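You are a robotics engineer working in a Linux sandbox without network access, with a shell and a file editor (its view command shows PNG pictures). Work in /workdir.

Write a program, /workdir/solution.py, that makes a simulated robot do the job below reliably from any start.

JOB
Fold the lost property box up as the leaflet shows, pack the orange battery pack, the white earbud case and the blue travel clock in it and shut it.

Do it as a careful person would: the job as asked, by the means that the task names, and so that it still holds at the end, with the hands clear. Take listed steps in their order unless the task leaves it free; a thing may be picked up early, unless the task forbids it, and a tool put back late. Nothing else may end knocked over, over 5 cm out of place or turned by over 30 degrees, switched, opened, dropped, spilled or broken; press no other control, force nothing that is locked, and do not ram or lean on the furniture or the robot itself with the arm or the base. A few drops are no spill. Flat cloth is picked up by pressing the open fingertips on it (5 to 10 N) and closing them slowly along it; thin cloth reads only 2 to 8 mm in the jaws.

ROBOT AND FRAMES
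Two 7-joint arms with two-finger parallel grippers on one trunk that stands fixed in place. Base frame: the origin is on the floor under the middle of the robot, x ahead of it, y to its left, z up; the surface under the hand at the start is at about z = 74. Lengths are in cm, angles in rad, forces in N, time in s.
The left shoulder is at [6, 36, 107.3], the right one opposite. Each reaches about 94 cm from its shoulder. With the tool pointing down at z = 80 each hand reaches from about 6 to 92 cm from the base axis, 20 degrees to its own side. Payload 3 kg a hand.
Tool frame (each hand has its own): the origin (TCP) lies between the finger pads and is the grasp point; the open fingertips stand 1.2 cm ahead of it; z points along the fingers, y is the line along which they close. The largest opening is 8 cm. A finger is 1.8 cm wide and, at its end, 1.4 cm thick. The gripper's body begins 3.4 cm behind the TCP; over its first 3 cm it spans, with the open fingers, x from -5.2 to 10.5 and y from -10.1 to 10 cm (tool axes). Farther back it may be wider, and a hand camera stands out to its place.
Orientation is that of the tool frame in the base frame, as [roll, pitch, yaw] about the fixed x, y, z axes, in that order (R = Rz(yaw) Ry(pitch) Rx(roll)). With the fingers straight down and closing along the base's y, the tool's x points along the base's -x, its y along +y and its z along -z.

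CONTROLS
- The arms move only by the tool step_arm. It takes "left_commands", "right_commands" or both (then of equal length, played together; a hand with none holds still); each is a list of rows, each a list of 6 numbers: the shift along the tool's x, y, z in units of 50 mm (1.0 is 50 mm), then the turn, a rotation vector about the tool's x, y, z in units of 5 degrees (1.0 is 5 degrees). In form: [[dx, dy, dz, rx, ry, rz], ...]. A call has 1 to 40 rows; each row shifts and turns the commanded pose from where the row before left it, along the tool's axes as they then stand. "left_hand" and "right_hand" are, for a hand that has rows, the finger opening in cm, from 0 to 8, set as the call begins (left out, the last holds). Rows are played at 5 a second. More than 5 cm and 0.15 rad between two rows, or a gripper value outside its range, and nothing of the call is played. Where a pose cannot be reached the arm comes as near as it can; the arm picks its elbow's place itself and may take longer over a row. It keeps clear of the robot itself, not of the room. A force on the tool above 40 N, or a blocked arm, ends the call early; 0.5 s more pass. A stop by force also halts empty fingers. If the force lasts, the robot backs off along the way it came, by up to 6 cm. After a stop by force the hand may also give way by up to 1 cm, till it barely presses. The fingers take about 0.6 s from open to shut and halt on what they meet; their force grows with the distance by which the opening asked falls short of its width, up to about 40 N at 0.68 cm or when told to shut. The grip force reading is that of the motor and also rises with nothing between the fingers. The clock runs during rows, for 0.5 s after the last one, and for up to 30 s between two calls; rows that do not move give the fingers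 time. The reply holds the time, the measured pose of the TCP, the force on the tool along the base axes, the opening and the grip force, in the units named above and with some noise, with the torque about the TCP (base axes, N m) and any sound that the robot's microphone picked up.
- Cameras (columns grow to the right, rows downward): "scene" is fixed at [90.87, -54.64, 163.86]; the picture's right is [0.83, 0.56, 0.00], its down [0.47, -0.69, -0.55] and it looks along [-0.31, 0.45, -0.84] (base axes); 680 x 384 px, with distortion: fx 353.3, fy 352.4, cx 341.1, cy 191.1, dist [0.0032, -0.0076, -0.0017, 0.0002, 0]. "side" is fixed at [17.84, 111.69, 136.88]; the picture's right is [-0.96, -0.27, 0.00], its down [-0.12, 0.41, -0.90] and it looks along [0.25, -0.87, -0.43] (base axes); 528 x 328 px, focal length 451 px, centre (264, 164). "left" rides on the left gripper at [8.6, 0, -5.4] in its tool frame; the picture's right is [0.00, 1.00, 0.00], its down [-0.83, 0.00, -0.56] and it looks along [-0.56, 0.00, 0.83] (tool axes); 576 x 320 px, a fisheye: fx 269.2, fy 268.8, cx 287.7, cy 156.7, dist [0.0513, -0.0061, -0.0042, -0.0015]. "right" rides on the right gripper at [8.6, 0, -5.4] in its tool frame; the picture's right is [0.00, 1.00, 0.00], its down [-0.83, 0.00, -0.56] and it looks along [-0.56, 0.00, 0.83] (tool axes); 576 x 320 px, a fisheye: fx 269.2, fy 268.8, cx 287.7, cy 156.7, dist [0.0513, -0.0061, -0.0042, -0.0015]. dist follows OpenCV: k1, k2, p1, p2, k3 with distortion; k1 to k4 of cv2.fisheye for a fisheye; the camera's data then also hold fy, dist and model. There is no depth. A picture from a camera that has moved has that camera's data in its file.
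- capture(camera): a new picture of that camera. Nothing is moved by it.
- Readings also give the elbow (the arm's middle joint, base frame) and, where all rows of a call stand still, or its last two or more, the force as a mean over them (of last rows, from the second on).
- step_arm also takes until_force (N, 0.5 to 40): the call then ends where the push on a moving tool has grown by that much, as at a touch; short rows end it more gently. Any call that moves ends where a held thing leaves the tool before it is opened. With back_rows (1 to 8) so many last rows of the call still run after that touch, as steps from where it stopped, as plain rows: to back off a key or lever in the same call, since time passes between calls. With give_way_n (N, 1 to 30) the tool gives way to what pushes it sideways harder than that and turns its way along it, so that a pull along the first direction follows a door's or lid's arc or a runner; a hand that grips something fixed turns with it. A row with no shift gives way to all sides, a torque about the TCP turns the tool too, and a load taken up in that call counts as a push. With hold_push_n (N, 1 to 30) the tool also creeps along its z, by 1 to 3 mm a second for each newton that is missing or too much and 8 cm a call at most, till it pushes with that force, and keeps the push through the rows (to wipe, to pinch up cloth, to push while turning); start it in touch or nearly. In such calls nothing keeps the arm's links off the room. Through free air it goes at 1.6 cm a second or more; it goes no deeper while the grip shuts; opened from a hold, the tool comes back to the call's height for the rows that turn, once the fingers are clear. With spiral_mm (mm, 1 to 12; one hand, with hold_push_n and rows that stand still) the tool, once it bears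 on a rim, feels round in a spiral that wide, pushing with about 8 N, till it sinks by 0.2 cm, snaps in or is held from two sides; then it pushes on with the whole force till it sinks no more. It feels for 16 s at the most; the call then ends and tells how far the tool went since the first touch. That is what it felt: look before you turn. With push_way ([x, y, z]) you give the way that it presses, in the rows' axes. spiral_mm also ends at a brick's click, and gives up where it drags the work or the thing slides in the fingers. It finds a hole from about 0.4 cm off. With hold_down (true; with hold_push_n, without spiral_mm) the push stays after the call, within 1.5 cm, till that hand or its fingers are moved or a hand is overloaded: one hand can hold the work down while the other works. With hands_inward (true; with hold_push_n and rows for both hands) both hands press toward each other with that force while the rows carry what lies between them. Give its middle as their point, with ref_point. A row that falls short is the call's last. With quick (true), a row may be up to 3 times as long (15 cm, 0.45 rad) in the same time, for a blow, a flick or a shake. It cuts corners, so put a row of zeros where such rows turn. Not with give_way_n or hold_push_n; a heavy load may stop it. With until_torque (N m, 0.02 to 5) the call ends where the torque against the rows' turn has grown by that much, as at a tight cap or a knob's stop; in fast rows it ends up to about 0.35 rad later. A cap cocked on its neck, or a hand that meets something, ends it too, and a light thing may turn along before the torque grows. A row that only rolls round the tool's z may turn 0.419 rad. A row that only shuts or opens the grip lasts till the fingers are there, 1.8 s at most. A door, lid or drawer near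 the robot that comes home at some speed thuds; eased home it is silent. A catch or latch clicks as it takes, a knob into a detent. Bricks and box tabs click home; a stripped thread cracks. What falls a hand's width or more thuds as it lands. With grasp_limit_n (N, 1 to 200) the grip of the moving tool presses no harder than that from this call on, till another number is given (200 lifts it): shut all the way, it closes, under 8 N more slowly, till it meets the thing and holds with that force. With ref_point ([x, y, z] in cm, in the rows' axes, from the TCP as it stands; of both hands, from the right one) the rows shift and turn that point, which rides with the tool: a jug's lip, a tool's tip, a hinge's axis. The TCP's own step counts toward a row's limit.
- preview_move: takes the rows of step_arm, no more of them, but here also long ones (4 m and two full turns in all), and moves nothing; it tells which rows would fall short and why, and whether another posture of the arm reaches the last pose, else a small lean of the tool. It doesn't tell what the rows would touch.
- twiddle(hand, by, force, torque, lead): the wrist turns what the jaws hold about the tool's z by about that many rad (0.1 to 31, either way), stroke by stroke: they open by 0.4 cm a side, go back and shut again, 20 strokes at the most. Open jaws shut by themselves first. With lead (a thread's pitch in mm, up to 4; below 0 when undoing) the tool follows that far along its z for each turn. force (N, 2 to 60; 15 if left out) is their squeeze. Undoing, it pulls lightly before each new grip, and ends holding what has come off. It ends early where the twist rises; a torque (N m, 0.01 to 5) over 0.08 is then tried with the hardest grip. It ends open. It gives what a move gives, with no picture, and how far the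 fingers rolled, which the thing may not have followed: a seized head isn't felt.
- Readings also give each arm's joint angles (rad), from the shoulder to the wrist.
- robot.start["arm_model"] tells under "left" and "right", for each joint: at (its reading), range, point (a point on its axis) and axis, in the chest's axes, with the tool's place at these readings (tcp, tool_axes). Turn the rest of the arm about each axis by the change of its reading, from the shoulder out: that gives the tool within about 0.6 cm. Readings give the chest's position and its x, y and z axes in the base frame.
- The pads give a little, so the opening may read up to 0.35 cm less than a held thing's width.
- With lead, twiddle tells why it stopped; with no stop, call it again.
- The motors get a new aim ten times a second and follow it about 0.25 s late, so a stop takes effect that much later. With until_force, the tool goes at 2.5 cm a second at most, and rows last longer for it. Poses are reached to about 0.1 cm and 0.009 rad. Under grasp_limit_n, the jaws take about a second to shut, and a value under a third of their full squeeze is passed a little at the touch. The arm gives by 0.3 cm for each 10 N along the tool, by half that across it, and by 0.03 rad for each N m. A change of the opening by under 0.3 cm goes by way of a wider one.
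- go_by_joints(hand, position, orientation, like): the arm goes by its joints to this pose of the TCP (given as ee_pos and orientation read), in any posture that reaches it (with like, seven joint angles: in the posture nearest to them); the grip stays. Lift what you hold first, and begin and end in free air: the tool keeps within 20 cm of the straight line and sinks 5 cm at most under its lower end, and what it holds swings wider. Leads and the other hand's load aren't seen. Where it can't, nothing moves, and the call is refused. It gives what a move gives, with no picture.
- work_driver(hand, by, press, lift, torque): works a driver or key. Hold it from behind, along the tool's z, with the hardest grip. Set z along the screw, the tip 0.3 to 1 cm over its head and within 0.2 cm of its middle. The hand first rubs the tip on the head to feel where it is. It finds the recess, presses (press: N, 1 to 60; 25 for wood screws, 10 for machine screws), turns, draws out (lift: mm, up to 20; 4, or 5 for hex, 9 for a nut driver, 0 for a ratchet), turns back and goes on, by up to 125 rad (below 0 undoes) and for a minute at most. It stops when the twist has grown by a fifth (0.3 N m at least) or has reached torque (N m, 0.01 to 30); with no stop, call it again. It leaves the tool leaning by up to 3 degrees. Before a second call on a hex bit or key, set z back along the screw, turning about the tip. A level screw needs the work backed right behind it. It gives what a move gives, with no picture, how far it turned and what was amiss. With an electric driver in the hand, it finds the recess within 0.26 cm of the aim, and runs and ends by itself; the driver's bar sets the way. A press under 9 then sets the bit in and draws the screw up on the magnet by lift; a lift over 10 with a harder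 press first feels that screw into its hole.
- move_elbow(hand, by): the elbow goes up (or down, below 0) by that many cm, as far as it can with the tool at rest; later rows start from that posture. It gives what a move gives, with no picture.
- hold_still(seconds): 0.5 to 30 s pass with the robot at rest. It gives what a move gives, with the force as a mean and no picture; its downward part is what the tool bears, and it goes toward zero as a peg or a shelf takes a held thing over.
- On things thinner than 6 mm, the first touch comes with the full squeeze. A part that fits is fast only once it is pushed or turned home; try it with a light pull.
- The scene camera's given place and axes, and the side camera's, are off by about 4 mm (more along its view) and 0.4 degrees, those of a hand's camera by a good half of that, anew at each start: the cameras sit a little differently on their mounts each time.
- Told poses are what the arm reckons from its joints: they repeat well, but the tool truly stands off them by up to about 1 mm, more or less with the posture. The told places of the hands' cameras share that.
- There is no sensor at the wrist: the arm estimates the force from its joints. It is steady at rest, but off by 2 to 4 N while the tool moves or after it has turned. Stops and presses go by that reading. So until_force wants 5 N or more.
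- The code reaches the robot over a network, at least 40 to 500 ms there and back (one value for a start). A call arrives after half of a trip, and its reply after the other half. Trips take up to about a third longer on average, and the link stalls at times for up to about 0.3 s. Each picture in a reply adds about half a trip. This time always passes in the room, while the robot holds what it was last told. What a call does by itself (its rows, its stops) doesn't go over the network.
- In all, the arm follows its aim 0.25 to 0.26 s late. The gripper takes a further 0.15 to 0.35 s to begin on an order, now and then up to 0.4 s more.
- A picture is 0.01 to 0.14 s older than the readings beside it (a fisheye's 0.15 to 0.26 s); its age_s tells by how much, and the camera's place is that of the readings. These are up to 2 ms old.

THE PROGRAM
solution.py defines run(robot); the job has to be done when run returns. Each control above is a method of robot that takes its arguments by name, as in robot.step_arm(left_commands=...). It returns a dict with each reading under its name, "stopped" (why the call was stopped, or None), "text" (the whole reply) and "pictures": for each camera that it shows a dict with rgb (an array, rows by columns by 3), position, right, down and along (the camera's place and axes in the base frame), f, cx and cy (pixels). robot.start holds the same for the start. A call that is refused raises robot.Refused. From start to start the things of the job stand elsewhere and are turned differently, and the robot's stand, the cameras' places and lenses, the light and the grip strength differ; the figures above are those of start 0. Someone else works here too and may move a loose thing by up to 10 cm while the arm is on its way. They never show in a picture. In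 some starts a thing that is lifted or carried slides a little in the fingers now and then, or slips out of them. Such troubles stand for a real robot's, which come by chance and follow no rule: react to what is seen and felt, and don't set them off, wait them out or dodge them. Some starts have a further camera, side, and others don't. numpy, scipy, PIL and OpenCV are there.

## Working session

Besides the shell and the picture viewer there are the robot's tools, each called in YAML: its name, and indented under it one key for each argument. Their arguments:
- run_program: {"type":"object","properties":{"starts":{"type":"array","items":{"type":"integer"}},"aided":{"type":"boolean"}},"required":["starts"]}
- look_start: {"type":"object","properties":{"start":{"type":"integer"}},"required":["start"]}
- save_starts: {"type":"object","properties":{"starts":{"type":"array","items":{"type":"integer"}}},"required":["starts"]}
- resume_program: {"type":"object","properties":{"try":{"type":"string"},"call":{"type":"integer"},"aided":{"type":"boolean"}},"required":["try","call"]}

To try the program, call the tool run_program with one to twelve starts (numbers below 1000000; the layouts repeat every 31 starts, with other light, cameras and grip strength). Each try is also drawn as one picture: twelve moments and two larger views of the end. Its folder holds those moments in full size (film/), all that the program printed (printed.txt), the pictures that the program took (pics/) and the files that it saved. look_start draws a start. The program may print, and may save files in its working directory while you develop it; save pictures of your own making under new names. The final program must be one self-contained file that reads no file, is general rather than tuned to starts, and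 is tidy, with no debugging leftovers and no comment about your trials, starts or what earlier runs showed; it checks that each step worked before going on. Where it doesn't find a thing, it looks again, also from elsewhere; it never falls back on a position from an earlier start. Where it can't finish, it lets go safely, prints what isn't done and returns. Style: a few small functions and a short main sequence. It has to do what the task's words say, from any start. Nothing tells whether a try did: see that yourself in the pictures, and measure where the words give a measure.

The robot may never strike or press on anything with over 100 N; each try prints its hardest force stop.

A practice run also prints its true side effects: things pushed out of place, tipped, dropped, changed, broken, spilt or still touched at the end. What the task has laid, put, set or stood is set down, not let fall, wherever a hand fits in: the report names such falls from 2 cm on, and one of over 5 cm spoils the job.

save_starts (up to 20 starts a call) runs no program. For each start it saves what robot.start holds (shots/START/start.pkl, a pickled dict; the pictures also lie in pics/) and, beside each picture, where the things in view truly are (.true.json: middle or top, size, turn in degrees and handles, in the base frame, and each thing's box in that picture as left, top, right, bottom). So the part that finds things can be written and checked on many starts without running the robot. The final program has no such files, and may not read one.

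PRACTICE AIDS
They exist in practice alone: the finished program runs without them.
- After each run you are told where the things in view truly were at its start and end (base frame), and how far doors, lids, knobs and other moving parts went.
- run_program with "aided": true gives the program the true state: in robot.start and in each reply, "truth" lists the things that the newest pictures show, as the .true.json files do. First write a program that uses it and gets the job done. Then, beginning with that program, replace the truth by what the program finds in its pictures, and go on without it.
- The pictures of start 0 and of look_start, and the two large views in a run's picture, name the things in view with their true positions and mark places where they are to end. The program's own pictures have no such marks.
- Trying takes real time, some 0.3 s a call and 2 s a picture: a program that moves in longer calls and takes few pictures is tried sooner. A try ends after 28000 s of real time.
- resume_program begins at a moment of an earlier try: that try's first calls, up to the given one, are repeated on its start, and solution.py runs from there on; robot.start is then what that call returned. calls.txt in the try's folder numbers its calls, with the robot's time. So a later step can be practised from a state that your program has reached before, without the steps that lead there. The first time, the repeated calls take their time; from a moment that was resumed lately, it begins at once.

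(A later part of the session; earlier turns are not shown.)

```bash
cd /workdir && cat src/c_see.py
```

```text
# ---------------------------------------------------------------- the shape of the box

def strip(half, v0, v1, half1=None):
    return [(-half, v0), (half, v0), (half1 or half, v1), (-(half1 or half), v1)]


def make_panels():
    """Each panel's parent, a point of its crease, its outward way and its outline, lying flat."""
    panels = {
        'floor': (None, (0, 0), (0, 1), strip(HALF_U, -HALF_V, HALF_V)),
        'front wall': ('floor', (0, HALF_V), (0, 1), strip(9.5, HALF_V, 13.65)),
        'wall top': ('front wall', (0, 13.65), (0, 1), strip(9.1, 13.65, 14.13)),
        'inner wall': ('wall top', (0, 14.13), (0, 1), strip(9.1, 14.13, 19.1)),
        'back wall': ('floor', (0, -HALF_V), (0, -1), strip(9.5, -HALF_V, -13.68)),
        'lid': ('back wall', (0, -13.68), (0, -1), strip(WING_U, -13.68, -29.88)),
        'flap': ('lid', (0, -29.88), (0, -1), strip(8.7, -29.88, -34.4, 7.6)),
    }
    wing = [(9.2, -14.2), (10.9, -15.0), (12.4, -16.7), (13.7, -19.1), (13.7, -27.8), (9.2, -29.4)]
    ear = [(9.75, 8.23), (14.7, 8.23), (14.7, 12.2), (13.7, 14.1), (9.75, 14.1)]
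    for s, side in SIDES.items():
        wall = [(9.6, -8.23), (14.8, -8.23), (14.8, 8.23), (9.6, 8.23)]
        panels[f'{side} side'] = ('floor', (s * HALF_U, 0), (s, 0), [(s * u, v) for u, v in wall])
        panels[f'{side} wing'] = ('lid', (s * WING_U, 0), (s, 0), [(s * u, v) for u, v in wing])
        for e, end in ENDS.items():
            panels[f'{side} {end} ear'] = (f'{side} side', (0, e * 8.23), (0, e), [(s * u, e * v) for u, v in ear])
    return panels


def rim(corners):
    """Points along an outline in the middle of the card's thickness, and the outline's way there."""
    points, ways = [], []
    for a, b in zip(corners, corners[1:] + corners[:1]):
        a, b = vec(*a, 0.1), vec(*b, 0.1)
        n = max(1, round(np.linalg.norm(b - a) / 0.7))
        points += [a + (b - a) * k / n for k in range(n)]
        ways += [unit(b - a) * (k > 0) for k in range(n)]
    return np.array(points), np.array(ways)


SIDES, ENDS = {-1: 'near', 1: 'far'}, {-1: 'back', 1: 'front'}
PANELS = make_panels()
RIMS = {name: rim(panel[3]) for name, panel in PANELS.items()}


def folded(angles):
    """Each panel's rim points, rim ways and normal in (u, v, h) with the creases at these angles."""
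    moves, shapes = {None: (np.eye(3), np.zeros(3))}, {}
    for name, (parent, spot, outward, _) in PANELS.items():
        R, pivot = spin(np.cross(vec(*outward, 0), Z), angles.get(name, 0)), vec(*spot, 0.1)
        P, shift = moves[parent]
        R, shift = moves[name] = P @ R, shift + P @ (pivot - R @ pivot)
        shapes[name] = RIMS[name][0] @ R.T + shift, RIMS[name][1] @ R.T, R[:, 2]
    return shapes


# ---------------------------------------------------------------- pictures

def sample(image, pixels):
    grid = np.atleast_2d(pixels[..., 0]).astype(np.float32), np.atleast_2d(pixels[..., 1]).astype(np.float32)
    out = cv2.remap(image, *grid, cv2.INTER_LINEAR)
    return out.reshape(pixels.shape[:-1] + image.shape[2:])


class View:
    """A picture with its camera. Colours are told as ratios to the colour of the table."""

    def __init__(self, picture, offset=(0,) * 6, tool=None, opening=8.0):
        self.data, self.offset = picture, np.array(offset, float)
        self.axes = np.column_stack([picture[key] for key in ('right', 'down', 'along')])
        self.rgb = picture['rgb'].astype(np.float32) + 3
        self.usable = np.zeros(self.rgb.shape[:2], np.float32)
        self.usable[2:-2, 2:-2] = self.rgb[2:-2, 2:-2].max(2) > 10
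        if tool is not None:
            self.hide_gripper(tool, opening)
        smooth = cv2.GaussianBlur(self.rgb, (0, 0), 0.9)
        ratio = np.log(smooth / self.table_colour(smooth))
        self.rgb /= self.table_colour(smooth)
        self.warm, self.red = ratio[..., 0] - ratio[..., 2], ratio[..., 0] - ratio[..., 1]
        self.light = ratio.mean(2)
        self.tone = np.dstack([self.light, self.warm])
        self.card = np.clip((self.warm - 0.12) / 0.26, 0, 1) * (self.warm < 0.95)

    def hide_gripper(self, tool, opening):
        for s in (-1, 1):
            finger = [(x, s * (opening / 2 + y), z) for x in (-1.3, 1.3) for z, out in ((1.5, 1.9), (-3.4, 3.4)) for y in (-0.3, out)]
            body = [(x, s * y, -3.2) for x in (-3, 2.6) for y in np.linspace(0, 10.5, 8)]
            for part in (finger, body):
                pixels = self.project(tool[0] + np.array(part) @ tool[1].T, np.zeros(6), 1.7)
                cv2.fillConvexPoly(self.usable, cv2.convexHull(pixels.astype(np.int32)), 0)

    def table_colour(self, smooth):
        pixels = self.project(level_grid((42, 84), (-60, 60), 0, 0.7)).reshape(-1, 2)
        colours = sample(smooth, pixels)[sample(self.usable, pixels) > 0.99]
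        if len(colours) < 50:
            colours = smooth[self.usable > 0]
        warm = np.log(colours[:, 0] / colours[:, 2])
        plain = colours[abs(warm - np.percentile(warm, 15)) < 0.1]
        return np.median(plain / plain.mean(1, keepdims=True), 0) * np.median(plain)

    def project(self, points, offset=None, widest=1.15):
        offset = self.offset if offset is None else offset
        local = ((points - self.data['position']) @ self.axes - offset[:3]) @ Rotation.from_rotvec(offset[3:], degrees=True).as_matrix()
        radius = np.hypot(local[..., 0], local[..., 1]) + 1e-9
        t = np.arctan2(radius, local[..., 2])
        k = np.r_[self.data.get('dist', []), np.zeros(5)]
        if self.data.get('model') == 'fisheye':
            bent = np.minimum(t, 1.2)
            out = t * (1 + sum(k[i] * bent ** (2 * i + 2) for i in range(4)))
        else:
            out = np.tan(np.minimum(t, widest))
            out = out * (1 + k[0] * np.minimum(out, 1.4) ** 2 + k[1] * np.minimum(out, 1.4) ** 4)
        scale = np.where(t < widest, out, 3.0) / radius
        focal = vec(self.data['f'], self.data.get('fy', self.data['f']))
        return local[..., :2] * scale[..., None] * focal + vec(self.data['cx'], self.data['cy'])

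    def flat(self, image, grid):
        """The image as it falls on a grid of points, and where it is seen at all."""
        pixels = self.project(grid)
        return sample(image, pixels), sample(self.usable, pixels) > 0.99

    def silhouette(self, box, shapes):
        mask = np.zeros(self.usable.shape, np.uint8)
        for points, _, _ in shapes.values():
            cv2.fillPoly(mask, [np.round(self.project(box.place(points)) * 16).astype(np.int32)], 255, cv2.LINE_AA, 4)
        return mask.astype(np.float32) / 255


def level_grid(xs, ys, height, density):
    """Points on a level plane; rows run with x and columns with y."""
    x, y = np.meshgrid(*(np.arange(a, b, 1 / density) for a, b in (xs, ys)), indexing='ij')
    return np.dstack([x, y, np.full_like(x, TABLE + height)])


PLAN_DENSITY = 2
PLAN = level_grid((20, 115), (-90, 90), 0, PLAN_DENSITY)


def take(arms, hand, offset):
    arms.wait(0.5)
    picture = arms.call('capture', camera=hand)['pictures'][hand]
    return View(picture, offset, arms.pose(hand), arms.width(hand))


def camera_over(frame, u, v, h, pitch=15, cam=180):
    return frame.pose(u, v, h, cam, -pitch * cos(cam), -pitch * sin(cam), CAMERA)


# ---------------------------------------------------------------- finding the table

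def first_line(views, grid):
    """A point of the first row of the grid along which the colour changes from end to end."""
    changes = []
    for view in views:
        colour, seen = view.flat(np.log(cv2.GaussianBlur(view.rgb, (0, 0), 0.8) + 0.05), grid)
        seen &= cv2.dilate(view.flat(view.warm, grid)[0], np.ones((7, 3))) < 0.36
        colour = cv2.blur(colour, (5, 1))
        changes.append(np.ma.array(np.linalg.norm(colour[4:] - colour[:-4], axis=2), mask=~(seen[4:] & seen[:-4])))
    changes = np.ma.hstack(changes)
    strength = np.ma.median(changes, 1).filled(0) * (changes.count(1) > 30)
    first = np.argmax(strength > max(0.045, 0.45 * strength.max()))
    return grid[2 + first + strength[first:first + 5].argmax(), 0]


def find_edge(views, box):
    """The x of the table's near edge."""
    return first_line(views, level_grid((25, box.origin[0]), (-44, 54), 0, 4)[::-1])[0]


def free_table(views, box, edge):
    """The cells of the plan that show bare table: plain ground that joins the blank without a line between."""
    across = level_grid((edge + 2, edge + 26), (44, 90), 0, 4).transpose(1, 0, 2)
    left, right = first_line(views[0::2], across)[1], first_line(views[1::2], across * vec(1, -1, 1))[1]
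    lines = seen = False
    for view in views:
        colour, visible = view.flat(cv2.GaussianBlur(np.log(view.rgb + 0.05), (0, 0), 1.2), PLAN)
        change = cv2.morphologyEx(colour, cv2.MORPH_GRADIENT, np.ones((3, 3))).max(2)
        visible = cv2.erode(visible.astype(np.uint8), np.ones((3, 3))) > 0
        lines, seen = lines | visible & (change > 0.1), seen | visible
    on_table = (PLAN[..., 0] > edge + 1) & (PLAN[..., 1] < left - 1) & (PLAN[..., 1] > right + 1)
    plain = cv2.morphologyEx((seen & ~lines & on_table).astype(np.uint8), cv2.MORPH_OPEN, np.ones((7, 7)))
    _, regions = cv2.connectedComponents(plain, connectivity=4)
    blank = footprint(box, folded({}), PLAN)
    beside = cv2.dilate(blank, np.ones((15, 15))) > blank
    return np.isin(regions, regions[beside]) & (plain > 0)


# ---------------------------------------------------------------- finding the box

def footprint(box, shapes, grid):
    mask = np.zeros(grid.shape[:2], np.uint8)
    cell = grid[1, 0, 0] - grid[0, 0, 0]
    for points, _, _ in shapes.values():
        cells = (box.place(points) - grid[0, 0])[:, 1::-1] / cell
        cv2.fillPoly(mask, [np.round(cells * 16).astype(np.int32)], 1, cv2.LINE_8, 4)
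    return mask


def search_box(views, angles, courses):
    """The place and course at which the box's outline best covers the card seen from above."""
    grid = level_grid((-10, 140), (-105, 105), 0.2, 1.5)
    votes, count = 0, 0
    for view in views:
        card, seen = view.flat(view.card, grid)
        votes, count = votes + (2 * card - 1) * seen, count + seen
    votes = (votes / np.maximum(count, 1)).astype(np.float32)
    window, shapes, best = level_grid((-40, 40), (-40, 40), 0, 1.5), folded(angles), (-np.inf, None)
    for course in courses:
        inside = footprint(Frame((0, 0), course), shapes, window)
        template = 2.0 * inside - cv2.dilate(inside, np.ones((7, 7), np.uint8))
        _, score, _, (column, row) = cv2.minMaxLoc(cv2.matchTemplate(votes, template.astype(np.float32), cv2.TM_CCORR))
        if score > best[0]:
            best = score, Frame(grid[row, column] - window[0, 0], course)
    return best[1]


def match_rim(view, box, shapes, trusted, span):
    """Pairs points of the box's outline with the card's edge, sought within `span` pixels."""
    points, ways = (np.vstack([shapes[name][i] for name in trusted]) for i in (0, 1))
    normals = np.vstack([np.tile(shapes[name][2], (len(shapes[name][0]), 1)) for name in trusted])
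    pixels = view.project(box.place(points))
    along = view.project(box.place(points + ways * 0.2)) - pixels
    length = np.linalg.norm(along, axis=1)
    out = along[:, ::-1] * vec(1, -1) / (length[:, None] + 1e-9)
    mask = view.silhouette(box, shapes)
    sense = sample(mask, pixels - 3.5 * out) - sample(mask, pixels + 3.5 * out)
    out *= np.sign(sense)[:, None]
    face = ((view.project(box.place(points + normals * 0.1)) - pixels) * out).sum(1)
    points = points + normals * 0.1 * np.sign(face)[:, None]
    keep = (abs(sense) > 0.95) & (length > 0.4) & (sample(view.usable, pixels) > 0.99)
    points, pixels, out = points[keep], pixels[keep], out[keep]
    if not keep.any():
        return points, pixels, out, 0
    steps = np.arange(-span - 5, span + 5.1, 0.5)
    lines = pixels[:, None] + steps[:, None] * out[:, None]
    card, seen = sample(view.card, lines), sample(view.usable, lines)
    brown = sample(view.rgb[..., 0] - view.rgb[..., 2], lines)
    drop = cv2.filter2D(card, -1, np.r_[np.ones(7), 0, -np.ones(7)][None] / 7)
    at = 10 + (drop - 0.01 * abs(steps))[:, 10:-10].argmax(1)
    each = np.arange(len(at))
    around = (each[:, None], at[:, None] + np.arange(-9, 10))
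    inner, outer = brown[around][:, :4].mean(1), brown[around][:, -4:].mean(1)
    shift = steps[at] + 5.5 * ((brown[around][:, 4:-4].mean(1) - outer) / np.maximum(inner - outer, 0.05) - 0.5)
    found = (drop[each, at] > 0.55) & (seen[around].min(1) > 0.99)
    return points[found], (pixels + shift[:, None] * out)[found], out[found], len(at)


def fit_box(views, box, angles, trusted, calibrate=False):
    """Refines the box's place, and with `calibrate` the seat of the views' camera on its mount.

    Returns the box and the share of its outline that was found where it should be.
    """
    shapes = folded(angles)
    for span in (20, 10, 4, 3):
        matches = [match_rim(view, box, shapes, trusted, span) for view in views]
        if sum(len(match[0]) for match in matches) < 15:
            return box, 0.0

        def errors(x):
            moved = Frame(box.origin[:2] + x[:2], box.course + x[2])
            offset = x[3:] if calibrate else None
            return np.concatenate([((view.project(moved.place(points), offset) - edges) * out).sum(1)
                                   for view, (points, edges, out, _) in zip(views, matches)])

        def with_prior(x):
            return np.r_[errors(x), x[:3] * 0.05, x[3:] * 2]

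        start = np.r_[np.zeros(3), views[0].offset if calibrate else []]
        x = least_squares(with_prior, start, loss='cauchy', f_scale=span / 4, diff_step=None).x
        share = (abs(errors(x)) < 2).sum() / sum(match[3] for match in matches)
        box = Frame(box.origin[:2] + x[:2], box.course + x[2])
        for view in views if calibrate else ():
            view.offset = x[3:]
    return box, share


def edge_strength(view, box, shape):
    """How strongly the picture changes across a panel's outline, summed along it."""
    pixels = view.project(box.place(shape[0]))
    along = view.project(box.place(shape[0] + shape[1] * 0.2)) - pixels
    across = along[:, ::-1] * vec(1, -1) / (np.linalg.norm(along, axis=1, keepdims=True) + 0.3)
    change = np.linalg.norm(sample(view.tone, pixels + 1.5 * across) - sample(view.tone, pixels - 1.5 * across), axis=1)
    return (np.minimum(change, 0.3) * (sample(view.usable, pixels) > 0.99)).sum()


def mismatch(view, box, shapes):
    """The number of pixels in which the box's silhouette and the card seen differ."""
    return (abs(view.silhouette(box, shapes) - view.card) * view.usable).sum()


def sticking_out(view, box, angles):
    """The area of card seen close beside the box's silhouette, as a share of the silhouette."""
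    mask = view.silhouette(box, folded(angles))
    ring = cv2.dilate(mask, np.ones((41, 41))) - cv2.dilate(mask, np.ones((11, 11)))
    return (ring * view.card * view.usable).sum() / (mask.sum() + 1)


def fit_creases(views, box, angles, ranges):
    """The angles of some creases at which the box best agrees with the pictures."""
    @functools.cache
    def agreement(values):
        shapes = folded({**angles, **dict(zip(ranges, values))})
        return sum(sum(edge_strength(view, box, shapes[name]) for name in ranges) - 0.004 * mismatch(view, box, shapes)
                   for view in views)

    best = max(itertools.product(*(range(a, b + 1, 2 if len(ranges) == 1 else 10) for a, b in ranges.values())), key=agreement)
    for step in (4, 4, 2, 2, 1):
        best = max(itertools.product(*((value - step, value, value + step) for value in best)), key=agreement)
    return dict(zip(ranges, best))


# ---------------------------------------------------------------- finding the things

def thing_colour(view, name):
    if 'orange' in name:
        return (view.warm > 0.85) & (view.red > 0.33)
    if 'blue' in name:
        return view.warm < -0.28
    plain = (abs(view.warm) < 0.2) * view.usable
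    level = cv2.blur(view.light * plain, (151, 151)) / (cv2.blur(plain, (151, 151)) + 1e-3)
    return (view.light - level > 0.17) & (view.warm > -0.12) & (view.warm < 0.26)


def find_thing(view, name, xs, ys, floor=0.0):
    """The best match for the thing within the bounds: (misfit, middle, course of its length)."""
    length, width, height = THINGS[name]
    colour = cv2.morphologyEx(thing_colour(view, name).astype(np.uint8), cv2.MORPH_OPEN, np.ones((3, 3), np.uint8))
    colour = cv2.morphologyEx(colour, cv2.MORPH_CLOSE, np.ones((5, 5), np.uint8))
    top, foot = level_grid(xs, ys, floor + height - 0.25, 5), level_grid(xs, ys, floor + 0.35, 5)
    found = []
    for contour in cv2.findContours(colour, cv2.RETR_EXTERNAL, cv2.CHAIN_APPROX_SIMPLE)[0]:
        if not 100 < cv2.contourArea(cv2.convexHull(contour)) < 40000:
            continue
        blob = cv2.fillConvexPoly(np.zeros(colour.shape, np.float32), cv2.convexHull(contour), 1)
        cells = np.argwhere((view.flat(blob, top)[0] > 0.5) & (view.flat(blob, foot)[0] > 0.5)).astype(np.float32)
        if len(cells) < 150:
            continue
        middle, size, angle = cv2.minAreaRect(cells)
        ring = (cv2.dilate(blob, np.ones((15, 15))) - cv2.dilate(blob, np.ones((7, 7)))) * view.usable > 0
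        misfit = abs(max(size) / 5 - length) + abs(min(size) / 5 - width)
        misfit += 6 * colour[ring].sum() / (ring.sum() + 1) + 4 * max(0, 0.9 - len(cells) / (size[0] * size[1] + 1))
        misfit += 20 * (1 - view.usable[cv2.dilate(blob, np.ones((5, 5))) > 0].mean())
        found.append((misfit, top[0, 0] * vec(1, 1, 0) + vec(middle[0] / 5, middle[1] / 5, TABLE), angle + 90 * (size[0] < size[1])))
    return min(found, key=lambda match: match[0], default=(np.inf, None, None))
```

```bash
cd /workdir && cat src/d_steps.py
```

```text
# ---------------------------------------------------------------- handling the card

class Hinge:
    """A point on a panel's crease, and the edge of a shut hand's fingertips that works the panel."""

    def __init__(self, box, u, v, outward, cam, lv=0):
        self.box, self.spot, self.cam, self.lv = box, vec(u, v), cam, lv
        self.outward = vec(cos(outward), sin(outward))
        self.toe = (-0.9 * cos(outward - cam), 0, 1.2)

    def pose(self, out, h, lean):
        lu, lv = self.outward * lean
        return self.box.pose(*(self.spot + self.outward * out), h, self.cam, lu, lv + self.lv, self.toe)

    def arc(self, angle, radius, lean):
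        """On the panel's underside when the panel is folded up by that angle."""
        return self.pose(radius * cos(angle) + 0.1 * sin(angle), 0.1 + radius * sin(angle) - 0.1 * cos(angle), lean)


def hold_down(arms, hand, box, u, v, *attitude):
    arms.go(hand, arms.raised(hand), box.pose(u, v, 9, *attitude), grip=0)
    arms.go(hand, box.pose(u, v, 1.0, *attitude))
    arms.press(hand, 23, hold_down=True)


def ease_up(arms, hand):
    arms.go(hand, arms.shifted(hand, Z * 2.5), step=0.3, slack=2.5)
    arms.go(hand, arms.raised(hand, 12))


def pinch(arms, hand, pose_at, height, opening, thickness):
    """Comes down over an upright wall and grips it."""
    arms.go(hand, arms.raised(hand), pose_at(9), grip=opening)
    arms.go(hand, pose_at(height))
    width = arms.grip(hand, 0, grasp_limit_n=200)
    if not thickness[0] < width < thickness[1]:
        raise Trouble(f'the {hand} hand holds {width:.2f} cm where it expected a wall')


def pinch_side(arms, hand, box, side, end, flare=0):
    def pose_at(h):
        return box.pose(side * (HALF_U + (h - 0.1) * tan(flare)), 5.8 * end, h, 180 - 90 * end, flare * side, 22 * end)
    pinch(arms, hand, pose_at, 3.2, 4.5, (0.05, 0.5))


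def pinch_front(arms, box, lean=0):
    pinch(arms, box.front, lambda h: box.pose(0, 8.2, h, 180, lean), 3.0, 4, (0.4, 1.0))


def let_go(arms, hand, opening=4):
    arms.grip(hand, opening)
    arms.go(hand, arms.raised(hand, 12))


def tipping(arms, hand, box, u, angle):
    """The path of a hand that holds the box and tips it about the line at u on the table."""
    axis = np.cross(Z, box.axes[:, 0] * np.sign(u))
    return [turned(arms.aim[hand], box.point(u, 0), axis, t) for t in np.linspace(0, angle, 2 + int(angle / 3))]


def reach_under(arms, hand, hinge, length):
    """Brings the fingertips under a panel that stands out over the table's edge."""
    arms.go(hand, arms.raised(hand), hinge.pose(length + 1.8, 9, 25), hinge.pose(length + 1.8, -2.3, 25),
            hinge.pose(length - 0.8, -2.3, 25), grip=0)


def crease(arms, hand, hinge, length, over, overhanging, lean=10):
    """Folds a panel well past upright and keeps it there a while, since it springs back."""
    def pose(out, h):
        return hinge.pose(out, h, lean * np.clip(1 - out / (length - 1.3), 0, 1))

    def arc(t):
        radius = length - 1.2
        return pose(radius * cos(t) + 0.1 * sin(t), 0.1 + radius * sin(t) - 0.1 * cos(t))

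    if overhanging:
        reach_under(arms, hand, hinge, length)
        rise = [hinge.arc(t, length - np.interp(t, [0, 90], [0.8, 1.2]), np.interp(t, [0, 90], [25, lean]))
                for t in range(-15, 91, 15)]
    else:
        arms.go(hand, arms.raised(hand), pose(length + 0.8, 9), pose(length + 0.8, 0.45), grip=0)
        rise = [pose((length - 0.1) * cos(t), max(0.45, length * sin(t) - 1.1)) for t in range(15, 86, 10)]
    arms.go(hand, *rise, step=1.5)
    arms.go(hand, *map(arc, np.linspace(90, over, 9)), step=1.0)
    arms.wait(5)
    arms.go(hand, *map(arc, np.linspace(over, 70, 7)), pose(length - 1.3, length - 1), pose(length - 1.3, 10), step=1.5)


def leaning_in(hand, point, cam):
    """A pose with the fingertips on the point, leaning toward the shoulder where it is far out."""
    away = (point - shoulder(hand))[:2]
    lean = min(25.0, max(0.0, np.linalg.norm(away) - REACH) * 2.8)
    return BASE.pose(point[0], point[1], point[2] - TABLE, cam, *(-unit(away) * lean))


def drag_spot(hand, box, goal, v, edge):
    def room(u):
        ends = [frame.point(u, v) for frame in (box, goal)]
        return min(min(p[0] - edge, REACH + 3 - np.linalg.norm(p - shoulder(hand))) for p in ends) - 0.3 * abs(u)
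    return max(range(-6, 7, 2), key=room), v


def drag(arms, box, goal, edge):
    """Slides the flat blank to the goal under a fingertip of each hand."""
    spots = {box.front: drag_spot(box.front, box, goal, 11, edge), box.back: drag_spot(box.back, box, goal, -22, edge)}

    def poses(frame, h):
        return {hand: leaning_in(hand, frame.point(*spot, h), 180) for hand, spot in spots.items()}

    arms.both({hand: [arms.raised(hand, 15), poses(box, 14)[hand], poses(box, 0.8)[hand]] for hand in spots}, grip=0)
    arms.play({hand: arms.way(hand, pose, step=0.1) for hand, pose in poses(box, -0.1).items()}, pressing=True)
    n = 2 + int(max(np.linalg.norm(box.point(*spot) - goal.point(*spot)) for spot in spots.values()) / 0.8)
    path = [poses(box.toward(goal, k / n), -0.1) for k in range(1, n + 1)]
    arms.play({hand: [step[hand] for step in path] for hand in spots}, pressing=True)
    arms.both({hand: [arms.shifted(hand, Z * 3)] for hand in spots})


def carry_box(arms, hand, box, goal):
    """Slides the box to the goal by the wall that the hand holds."""
    angle, shift = wrap(goal.course - box.course), goal.origin - box.origin
    n = 2 + int(max(np.linalg.norm(shift), abs(angle)) / 2)
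    path = []
    for k in range(1, n + 1):
        share = (1 - cos(180 * k / n)) / 2
        p, R = turned(arms.aim[hand], box.origin, Z, angle * share)
        path.append((p + shift * share + Z * 0.15 * min(1, 5 * share, 5 - 5 * share), R))
    arms.play({hand: path})


# ---------------------------------------------------------------- the folds

def start_far_side(arms, box, extra):
    """Holds the far side flat and lifts the rest, so that the side stays a little off the table."""
    front, back = box.front, box.back
    arms.both({front: [arms.raised(front), box.pose(-10, 14, 13, 90)], back: [arms.raised(back), box.pose(10, -14, 13, 230)]})
    hinge, length = Hinge(box, HALF_U, 3, 180, 0), 2 * HALF_U + WALL
    reach_under(arms, front, hinge, length)
    hold_down(arms, back, box, HALF_U + 2.7, -7, 250, 10, -8)
    lift = [hinge.arc(t, length - 0.8, 25) for t in np.linspace(-4, 36 + extra, 14)]
    arms.go(front, *lift)
    arms.wait(3)
    arms.go(front, *lift[:3:-1], hinge.pose(length + 3, 2, 25))
    ease_up(arms, back)


def fold_side(arms, box, side, over):
    """Side 1 is the far one, side -1 the near one, which stands out over the table's edge."""
    holder, worker = (box.front, box.back)[::side]
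    arms.both({worker: [arms.raised(worker), box.pose(15 * side, -13 * side, 12, 90 + 90 * side)],
               holder: [arms.raised(holder), box.pose(-7 * side, 15 * side, 12, 180 - 90 * side)]})
    hold_down(arms, holder, box, *{1: (-7, 6, 90, 12, 13), -1: (6, -7.5, 270, 0, -18)}[side])
    crease(arms, worker, Hinge(box, HALF_U * side, -7.3 * side, 90 - 90 * side, 90 + 90 * side, -3 * side), WALL, over, side < 0)
    ease_up(arms, holder)


def fold_ear(arms, box, side, end, over):
    """Swings an ear in while the other hand steadies the side that it hangs on."""
    worker, holder = (box.front, box.back)[::end]
    cam = 180 - 70 * end

    def pose(t, gap, h=3.0):
        facing = cos(cam) * side * cos(t) + sin(cam) * end * sin(t)
        off = gap + 0.1 + 0.9 * abs(facing) + 1.8 * math.sqrt(max(0, 1 - facing ** 2))
        return box.pose(side * (9.85 - 4 * sin(t) + off * cos(t)), end * (8.03 + 4 * cos(t) + off * sin(t)), h, cam,
                        np.interp(t, [0, 60], [-8, 0]) if side > 0 else 0, 10 * end)

    arms.go(worker, arms.raised(worker), pose(-25, 1.5, 10), grip=0)
    pinch_side(arms, holder, box, side, -end, 5)
    arms.go(worker, pose(-25, 1.5))
    arms.go(worker, *[pose(t, 0) for t in np.linspace(-12, over, 14)], step=1.2)
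    arms.wait(5)
    arms.go(worker, *[pose(t, 0.3) for t in np.linspace(over, 55, 7)], step=1.5)
    arms.go(worker, arms.raised(worker, 12))
    let_go(arms, holder)


def scoop(arms, hand, holder, box, hinge, length):
    """The holder tips the box, so that the other hand gets under the end of a flat panel."""
    up = tipping(arms, holder, box, -HALF_U, 18)
    arms.go(hand, arms.raised(hand, 12), hinge.pose(length + 3, 12, 28), hinge.pose(length + 3, 2.6, 28), grip=0)
    arms.play({holder: up})
    arms.go(hand, hinge.pose(length - 1.2, 2.6, 28))
    arms.play({holder: up[::-1]})


def raise_front_wall(arms, box):
    hinge = Hinge(box, 7, HALF_V, 90, 90)
    scoop(arms, box.front, box.back, box, hinge, 10.65)
    arms.go(box.front, *[hinge.arc(t, 9.75 - t / 180, 28 - t / 9) for t in range(22, 93, 7)], step=1.5)
    arms.wait(3)
    arms.go(box.front, hinge.pose(9, 9, 10), step=1.5)


def roll_inner_wall(arms, box):
    """One finger backs the front wall while the other rolls the inner wall over and down."""
    def pose(v, h, lean, opening=5.6):
        return box.pose(-1, v, h, 180, 0, lean, (0, (opening - 0.4) / 2, 1.2))

    hand = box.front
    arms.go(hand, arms.raised(hand, 13), pose(26, 12, 20), pose(26, 3.3, 43), grip=5.6)
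    for place in ((18, 3.3, 43), (15, 4.6, 43), (12, 4.8, 43), (10, 4.5, 43), (8.65, 4.2, 43), (8.65, 3.9, 31), (8.65, 3.6, 20)):
        arms.go(hand, pose(*place), step=1.0, turn=4)
    for place in ((8.65, 3.1, 15, 5.1), (8.65, 2.6, 10, 4.6), (8.65, 2.2, 7, 4.0), (8.65, 1.9, 5, 3.4),
                  (8.65, 1.9, 2, 2.6), (8.6, 1.9, 0, 1.8), (8.6, 1.9, 0, 1.1)):
        path = [between(hand, arms.aim[hand], pose(*place), share) for share in (1 / 3, 2 / 3, 1, 1)]
        arms.play({hand: path}, place[3], grasp_limit_n=25)
    arms.grip(hand, 0, grasp_limit_n=30)


def press_tabs_home(arms, box, clicks):
    """The fingers slide down the double wall till the palm presses its top and the tabs click."""
    hand = box.front
    for depth in (0.4, 0.1, 0.1):
        arms.grip(hand, 0, grasp_limit_n=5)
        arms.go(hand, box.pose(-1, 8.2, depth), step=0.06, pressing=True, slack=2.5)
        arms.go(hand, box.pose(-1, 8.2, 1.0), step=0.15)
        if arms.clicks >= clicks:
            break
        arms.grip(hand, 0, grasp_limit_n=200)
    let_go(arms, hand, 3)


def raise_back_wall(arms, box):
    """Swings the back wall up with the lid on it, while the front hand holds the front wall."""
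    hinge, length = Hinge(box, 6, -HALF_V, 270, 270), 25.95
    pinch_front(arms, box)
    scoop(arms, box.back, box.front, box, hinge, length)
    sweep = [hinge.arc(t, length - 1.3 - t / 75, 28 + t * 14 / 90) for t in range(10, 91, 10)]
    arms.go(box.back, *sweep, step=2)
    arms.wait(4)
    arms.go(box.back, *sweep[:0:-1], hinge.pose(30, 9, 32), hinge.pose(30, 26, 30), step=2)
    let_go(arms, box.front)


def fold_flap(arms, box, rise):
    """Grips the flap of the raised lid and folds it while laying the lid back on the table."""
    def pose(rise, angle, out=2.8):
        v = -HALF_V - 21.35 * cos(rise) - out * cos(rise + angle)
        return box.pose(0, v, 0.1 + 21.35 * sin(rise) + out * sin(rise + angle), 180, 0, rise + angle - 90)

    hand = box.back
    pinch_front(arms, box)
    arms.go(hand, pose(rise, 0, 8), grip=8)
    arms.go(hand, pose(rise, 0))
    if arms.grip(hand, 0) < 0.05:
        raise Trouble('the flap is not between the fingers')
    arms.go(hand, *[pose(rise + (2 - rise) * k, 120 * k) for k in np.linspace(0, 1, 12)], holding=True)
    arms.wait(5)
    arms.go(hand, pose(2, 105), pose(2, 90), pose(2, 75))
    arms.grip(hand, 5)
    arms.go(hand, pose(2, 75, 9), arms.raised(hand, 14))
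    let_go(arms, box.front)


def start_far_wing(arms, box, extra):
    """Holds the far wing flat and tips the box, so that the wing stays a little off the table."""
    pinch_front(arms, box, -10)
    hold_down(arms, box.back, box, WING_U + 2.3, WING_V, 250, 10, -8)
    up = tipping(arms, box.front, box, 9.5, 43 + extra)
    arms.play({box.front: up})
    arms.wait(3)
    arms.play({box.front: up[::-1]})
    ease_up(arms, box.back)
    let_go(arms, box.front)


def fold_wing(arms, box, side, over):
    front, back = box.front, box.back
    cam = 90 + 90 * side
    arms.both({back: [arms.raised(back, 13), box.pose(13 * side, WING_V - 12, 14, cam)],
               front: [arms.raised(front, 13), box.pose(-6.5 * side, WING_V + 13, 13, 110)]})
    hold_down(arms, front, box, *{1: (-6.5, -16.1, 110, -10, 5), -1: (7, -16, 100, 6, 10)}[side])
    crease(arms, back, Hinge(box, WING_U * side, WING_V - 3, 90 - 90 * side, cam, -3), WING, over, side < 0, 16 - 3 * side)
    ease_up(arms, front)


def lid_point(angle, out, off=0.0):
    """(v, h) on the lid when it has swung by that angle; the back wall stands up first."""
    wall = min(90, 0.76 * angle)
    return vec(-HALF_V - 5.23 * cos(wall) - out * cos(angle) - off * sin(angle),
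               0.1 + 5.23 * sin(wall) + out * sin(angle) - off * cos(angle))


def behind_lid(box, angle, gap=0.1):
    lu = np.interp(angle, [130, 157], [0, 8])
    out, lean = np.interp(angle, [72, 100, 135], [10, 12, 12.5]), np.interp(angle, [100, 150, 170], [42, 35, 31])
    return box.pose(2, *lid_point(angle, out, gap), 270, lu, -lean, TOE)


def lift_lid(arms, box, start):
    """The front hand lifts the lid by its flap, and the back hand takes it over."""
    def on_flap(angle, out=2.9):
        way = angle + np.interp(angle, [2, 30], [88, 68])
        return box.pose(-3, *(lid_point(angle, LID) + out * vec(-cos(way), sin(way))), 180, 0, way - 90, (0, 0, 0))

    front, back = box.front, box.back
    arms.aside(back)
    arms.go(front, arms.raised(front, 15), on_flap(start, 13), grip=8)
    arms.go(front, on_flap(start))
    if arms.grip(front, 0) < 0.05:
        raise Trouble('the flap is not between the fingers')
    arms.go(front, *map(on_flap, np.linspace(start, 80, 13)), holding=True)
    arms.go(back, behind_lid(box, 80, 14), behind_lid(box, 80, 0.3), grip=0)
    arms.grip(front, 3)
    arms.go(front, on_flap(80, 10))


def swing_lid(arms, box, start):
    """The back hand swings the lid on, while the front hand keeps the box from sliding."""
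    def before_wall(gap):
        return box.pose(0, 8.65 + gap, 4.2, 90, 0, 30, TOE)

    arms.go(box.front, box.pose(0, 14, 22, 135, 0, 30), box.pose(0, 14, 12, 90, 0, 30), before_wall(3), before_wall(0), grip=7)
    arms.go(box.back, *[behind_lid(box, t) for t in np.linspace(start, 135, 10)], step=2)
    arms.go(box.front, before_wall(6))


def tuck_flap(arms, box):
    """The front hand bends the flap in while the back hand lowers the lid."""
    def toe(v, h):
        return box.pose(-1.5, v, h, 90, -10, 36, TOE)

    front, back = box.front, box.back
    arms.go(front, toe(16, 10), grip=0)
    arms.go(back, *[behind_lid(box, t) for t in np.linspace(135, 157, 6)], step=2)
    arms.go(front, toe(11, 9.8), toe(9, 9.2), toe(7.5, 8.6), toe(6.2, 8.4), step=0.7)
    angles, marks = np.linspace(157, 167, 8), [157, 164, 167]
    arms.play({back: [behind_lid(box, t) for t in angles],
               front: [toe(np.interp(t, marks, [6.2, 6.6, 7.0]), np.interp(t, marks, [8.4, 7.3, 7.0])) for t in angles]})
    arms.go(front, toe(19, 13))
    arms.go(back, *[behind_lid(box, t) for t in np.linspace(167, 171, 4)])
    ease_up(arms, back)


def press_lid(arms, box):
    hand = box.front
    arms.go(hand, arms.raised(hand, 14), box.pose(0, 5.8, 13, 90), box.pose(0, 5.8, 9, 90), grip=0)
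    arms.go(hand, box.pose(0, 5.8, 5.35, 90), step=0.2)
    arms.wait(2)
    ease_up(arms, hand)
```

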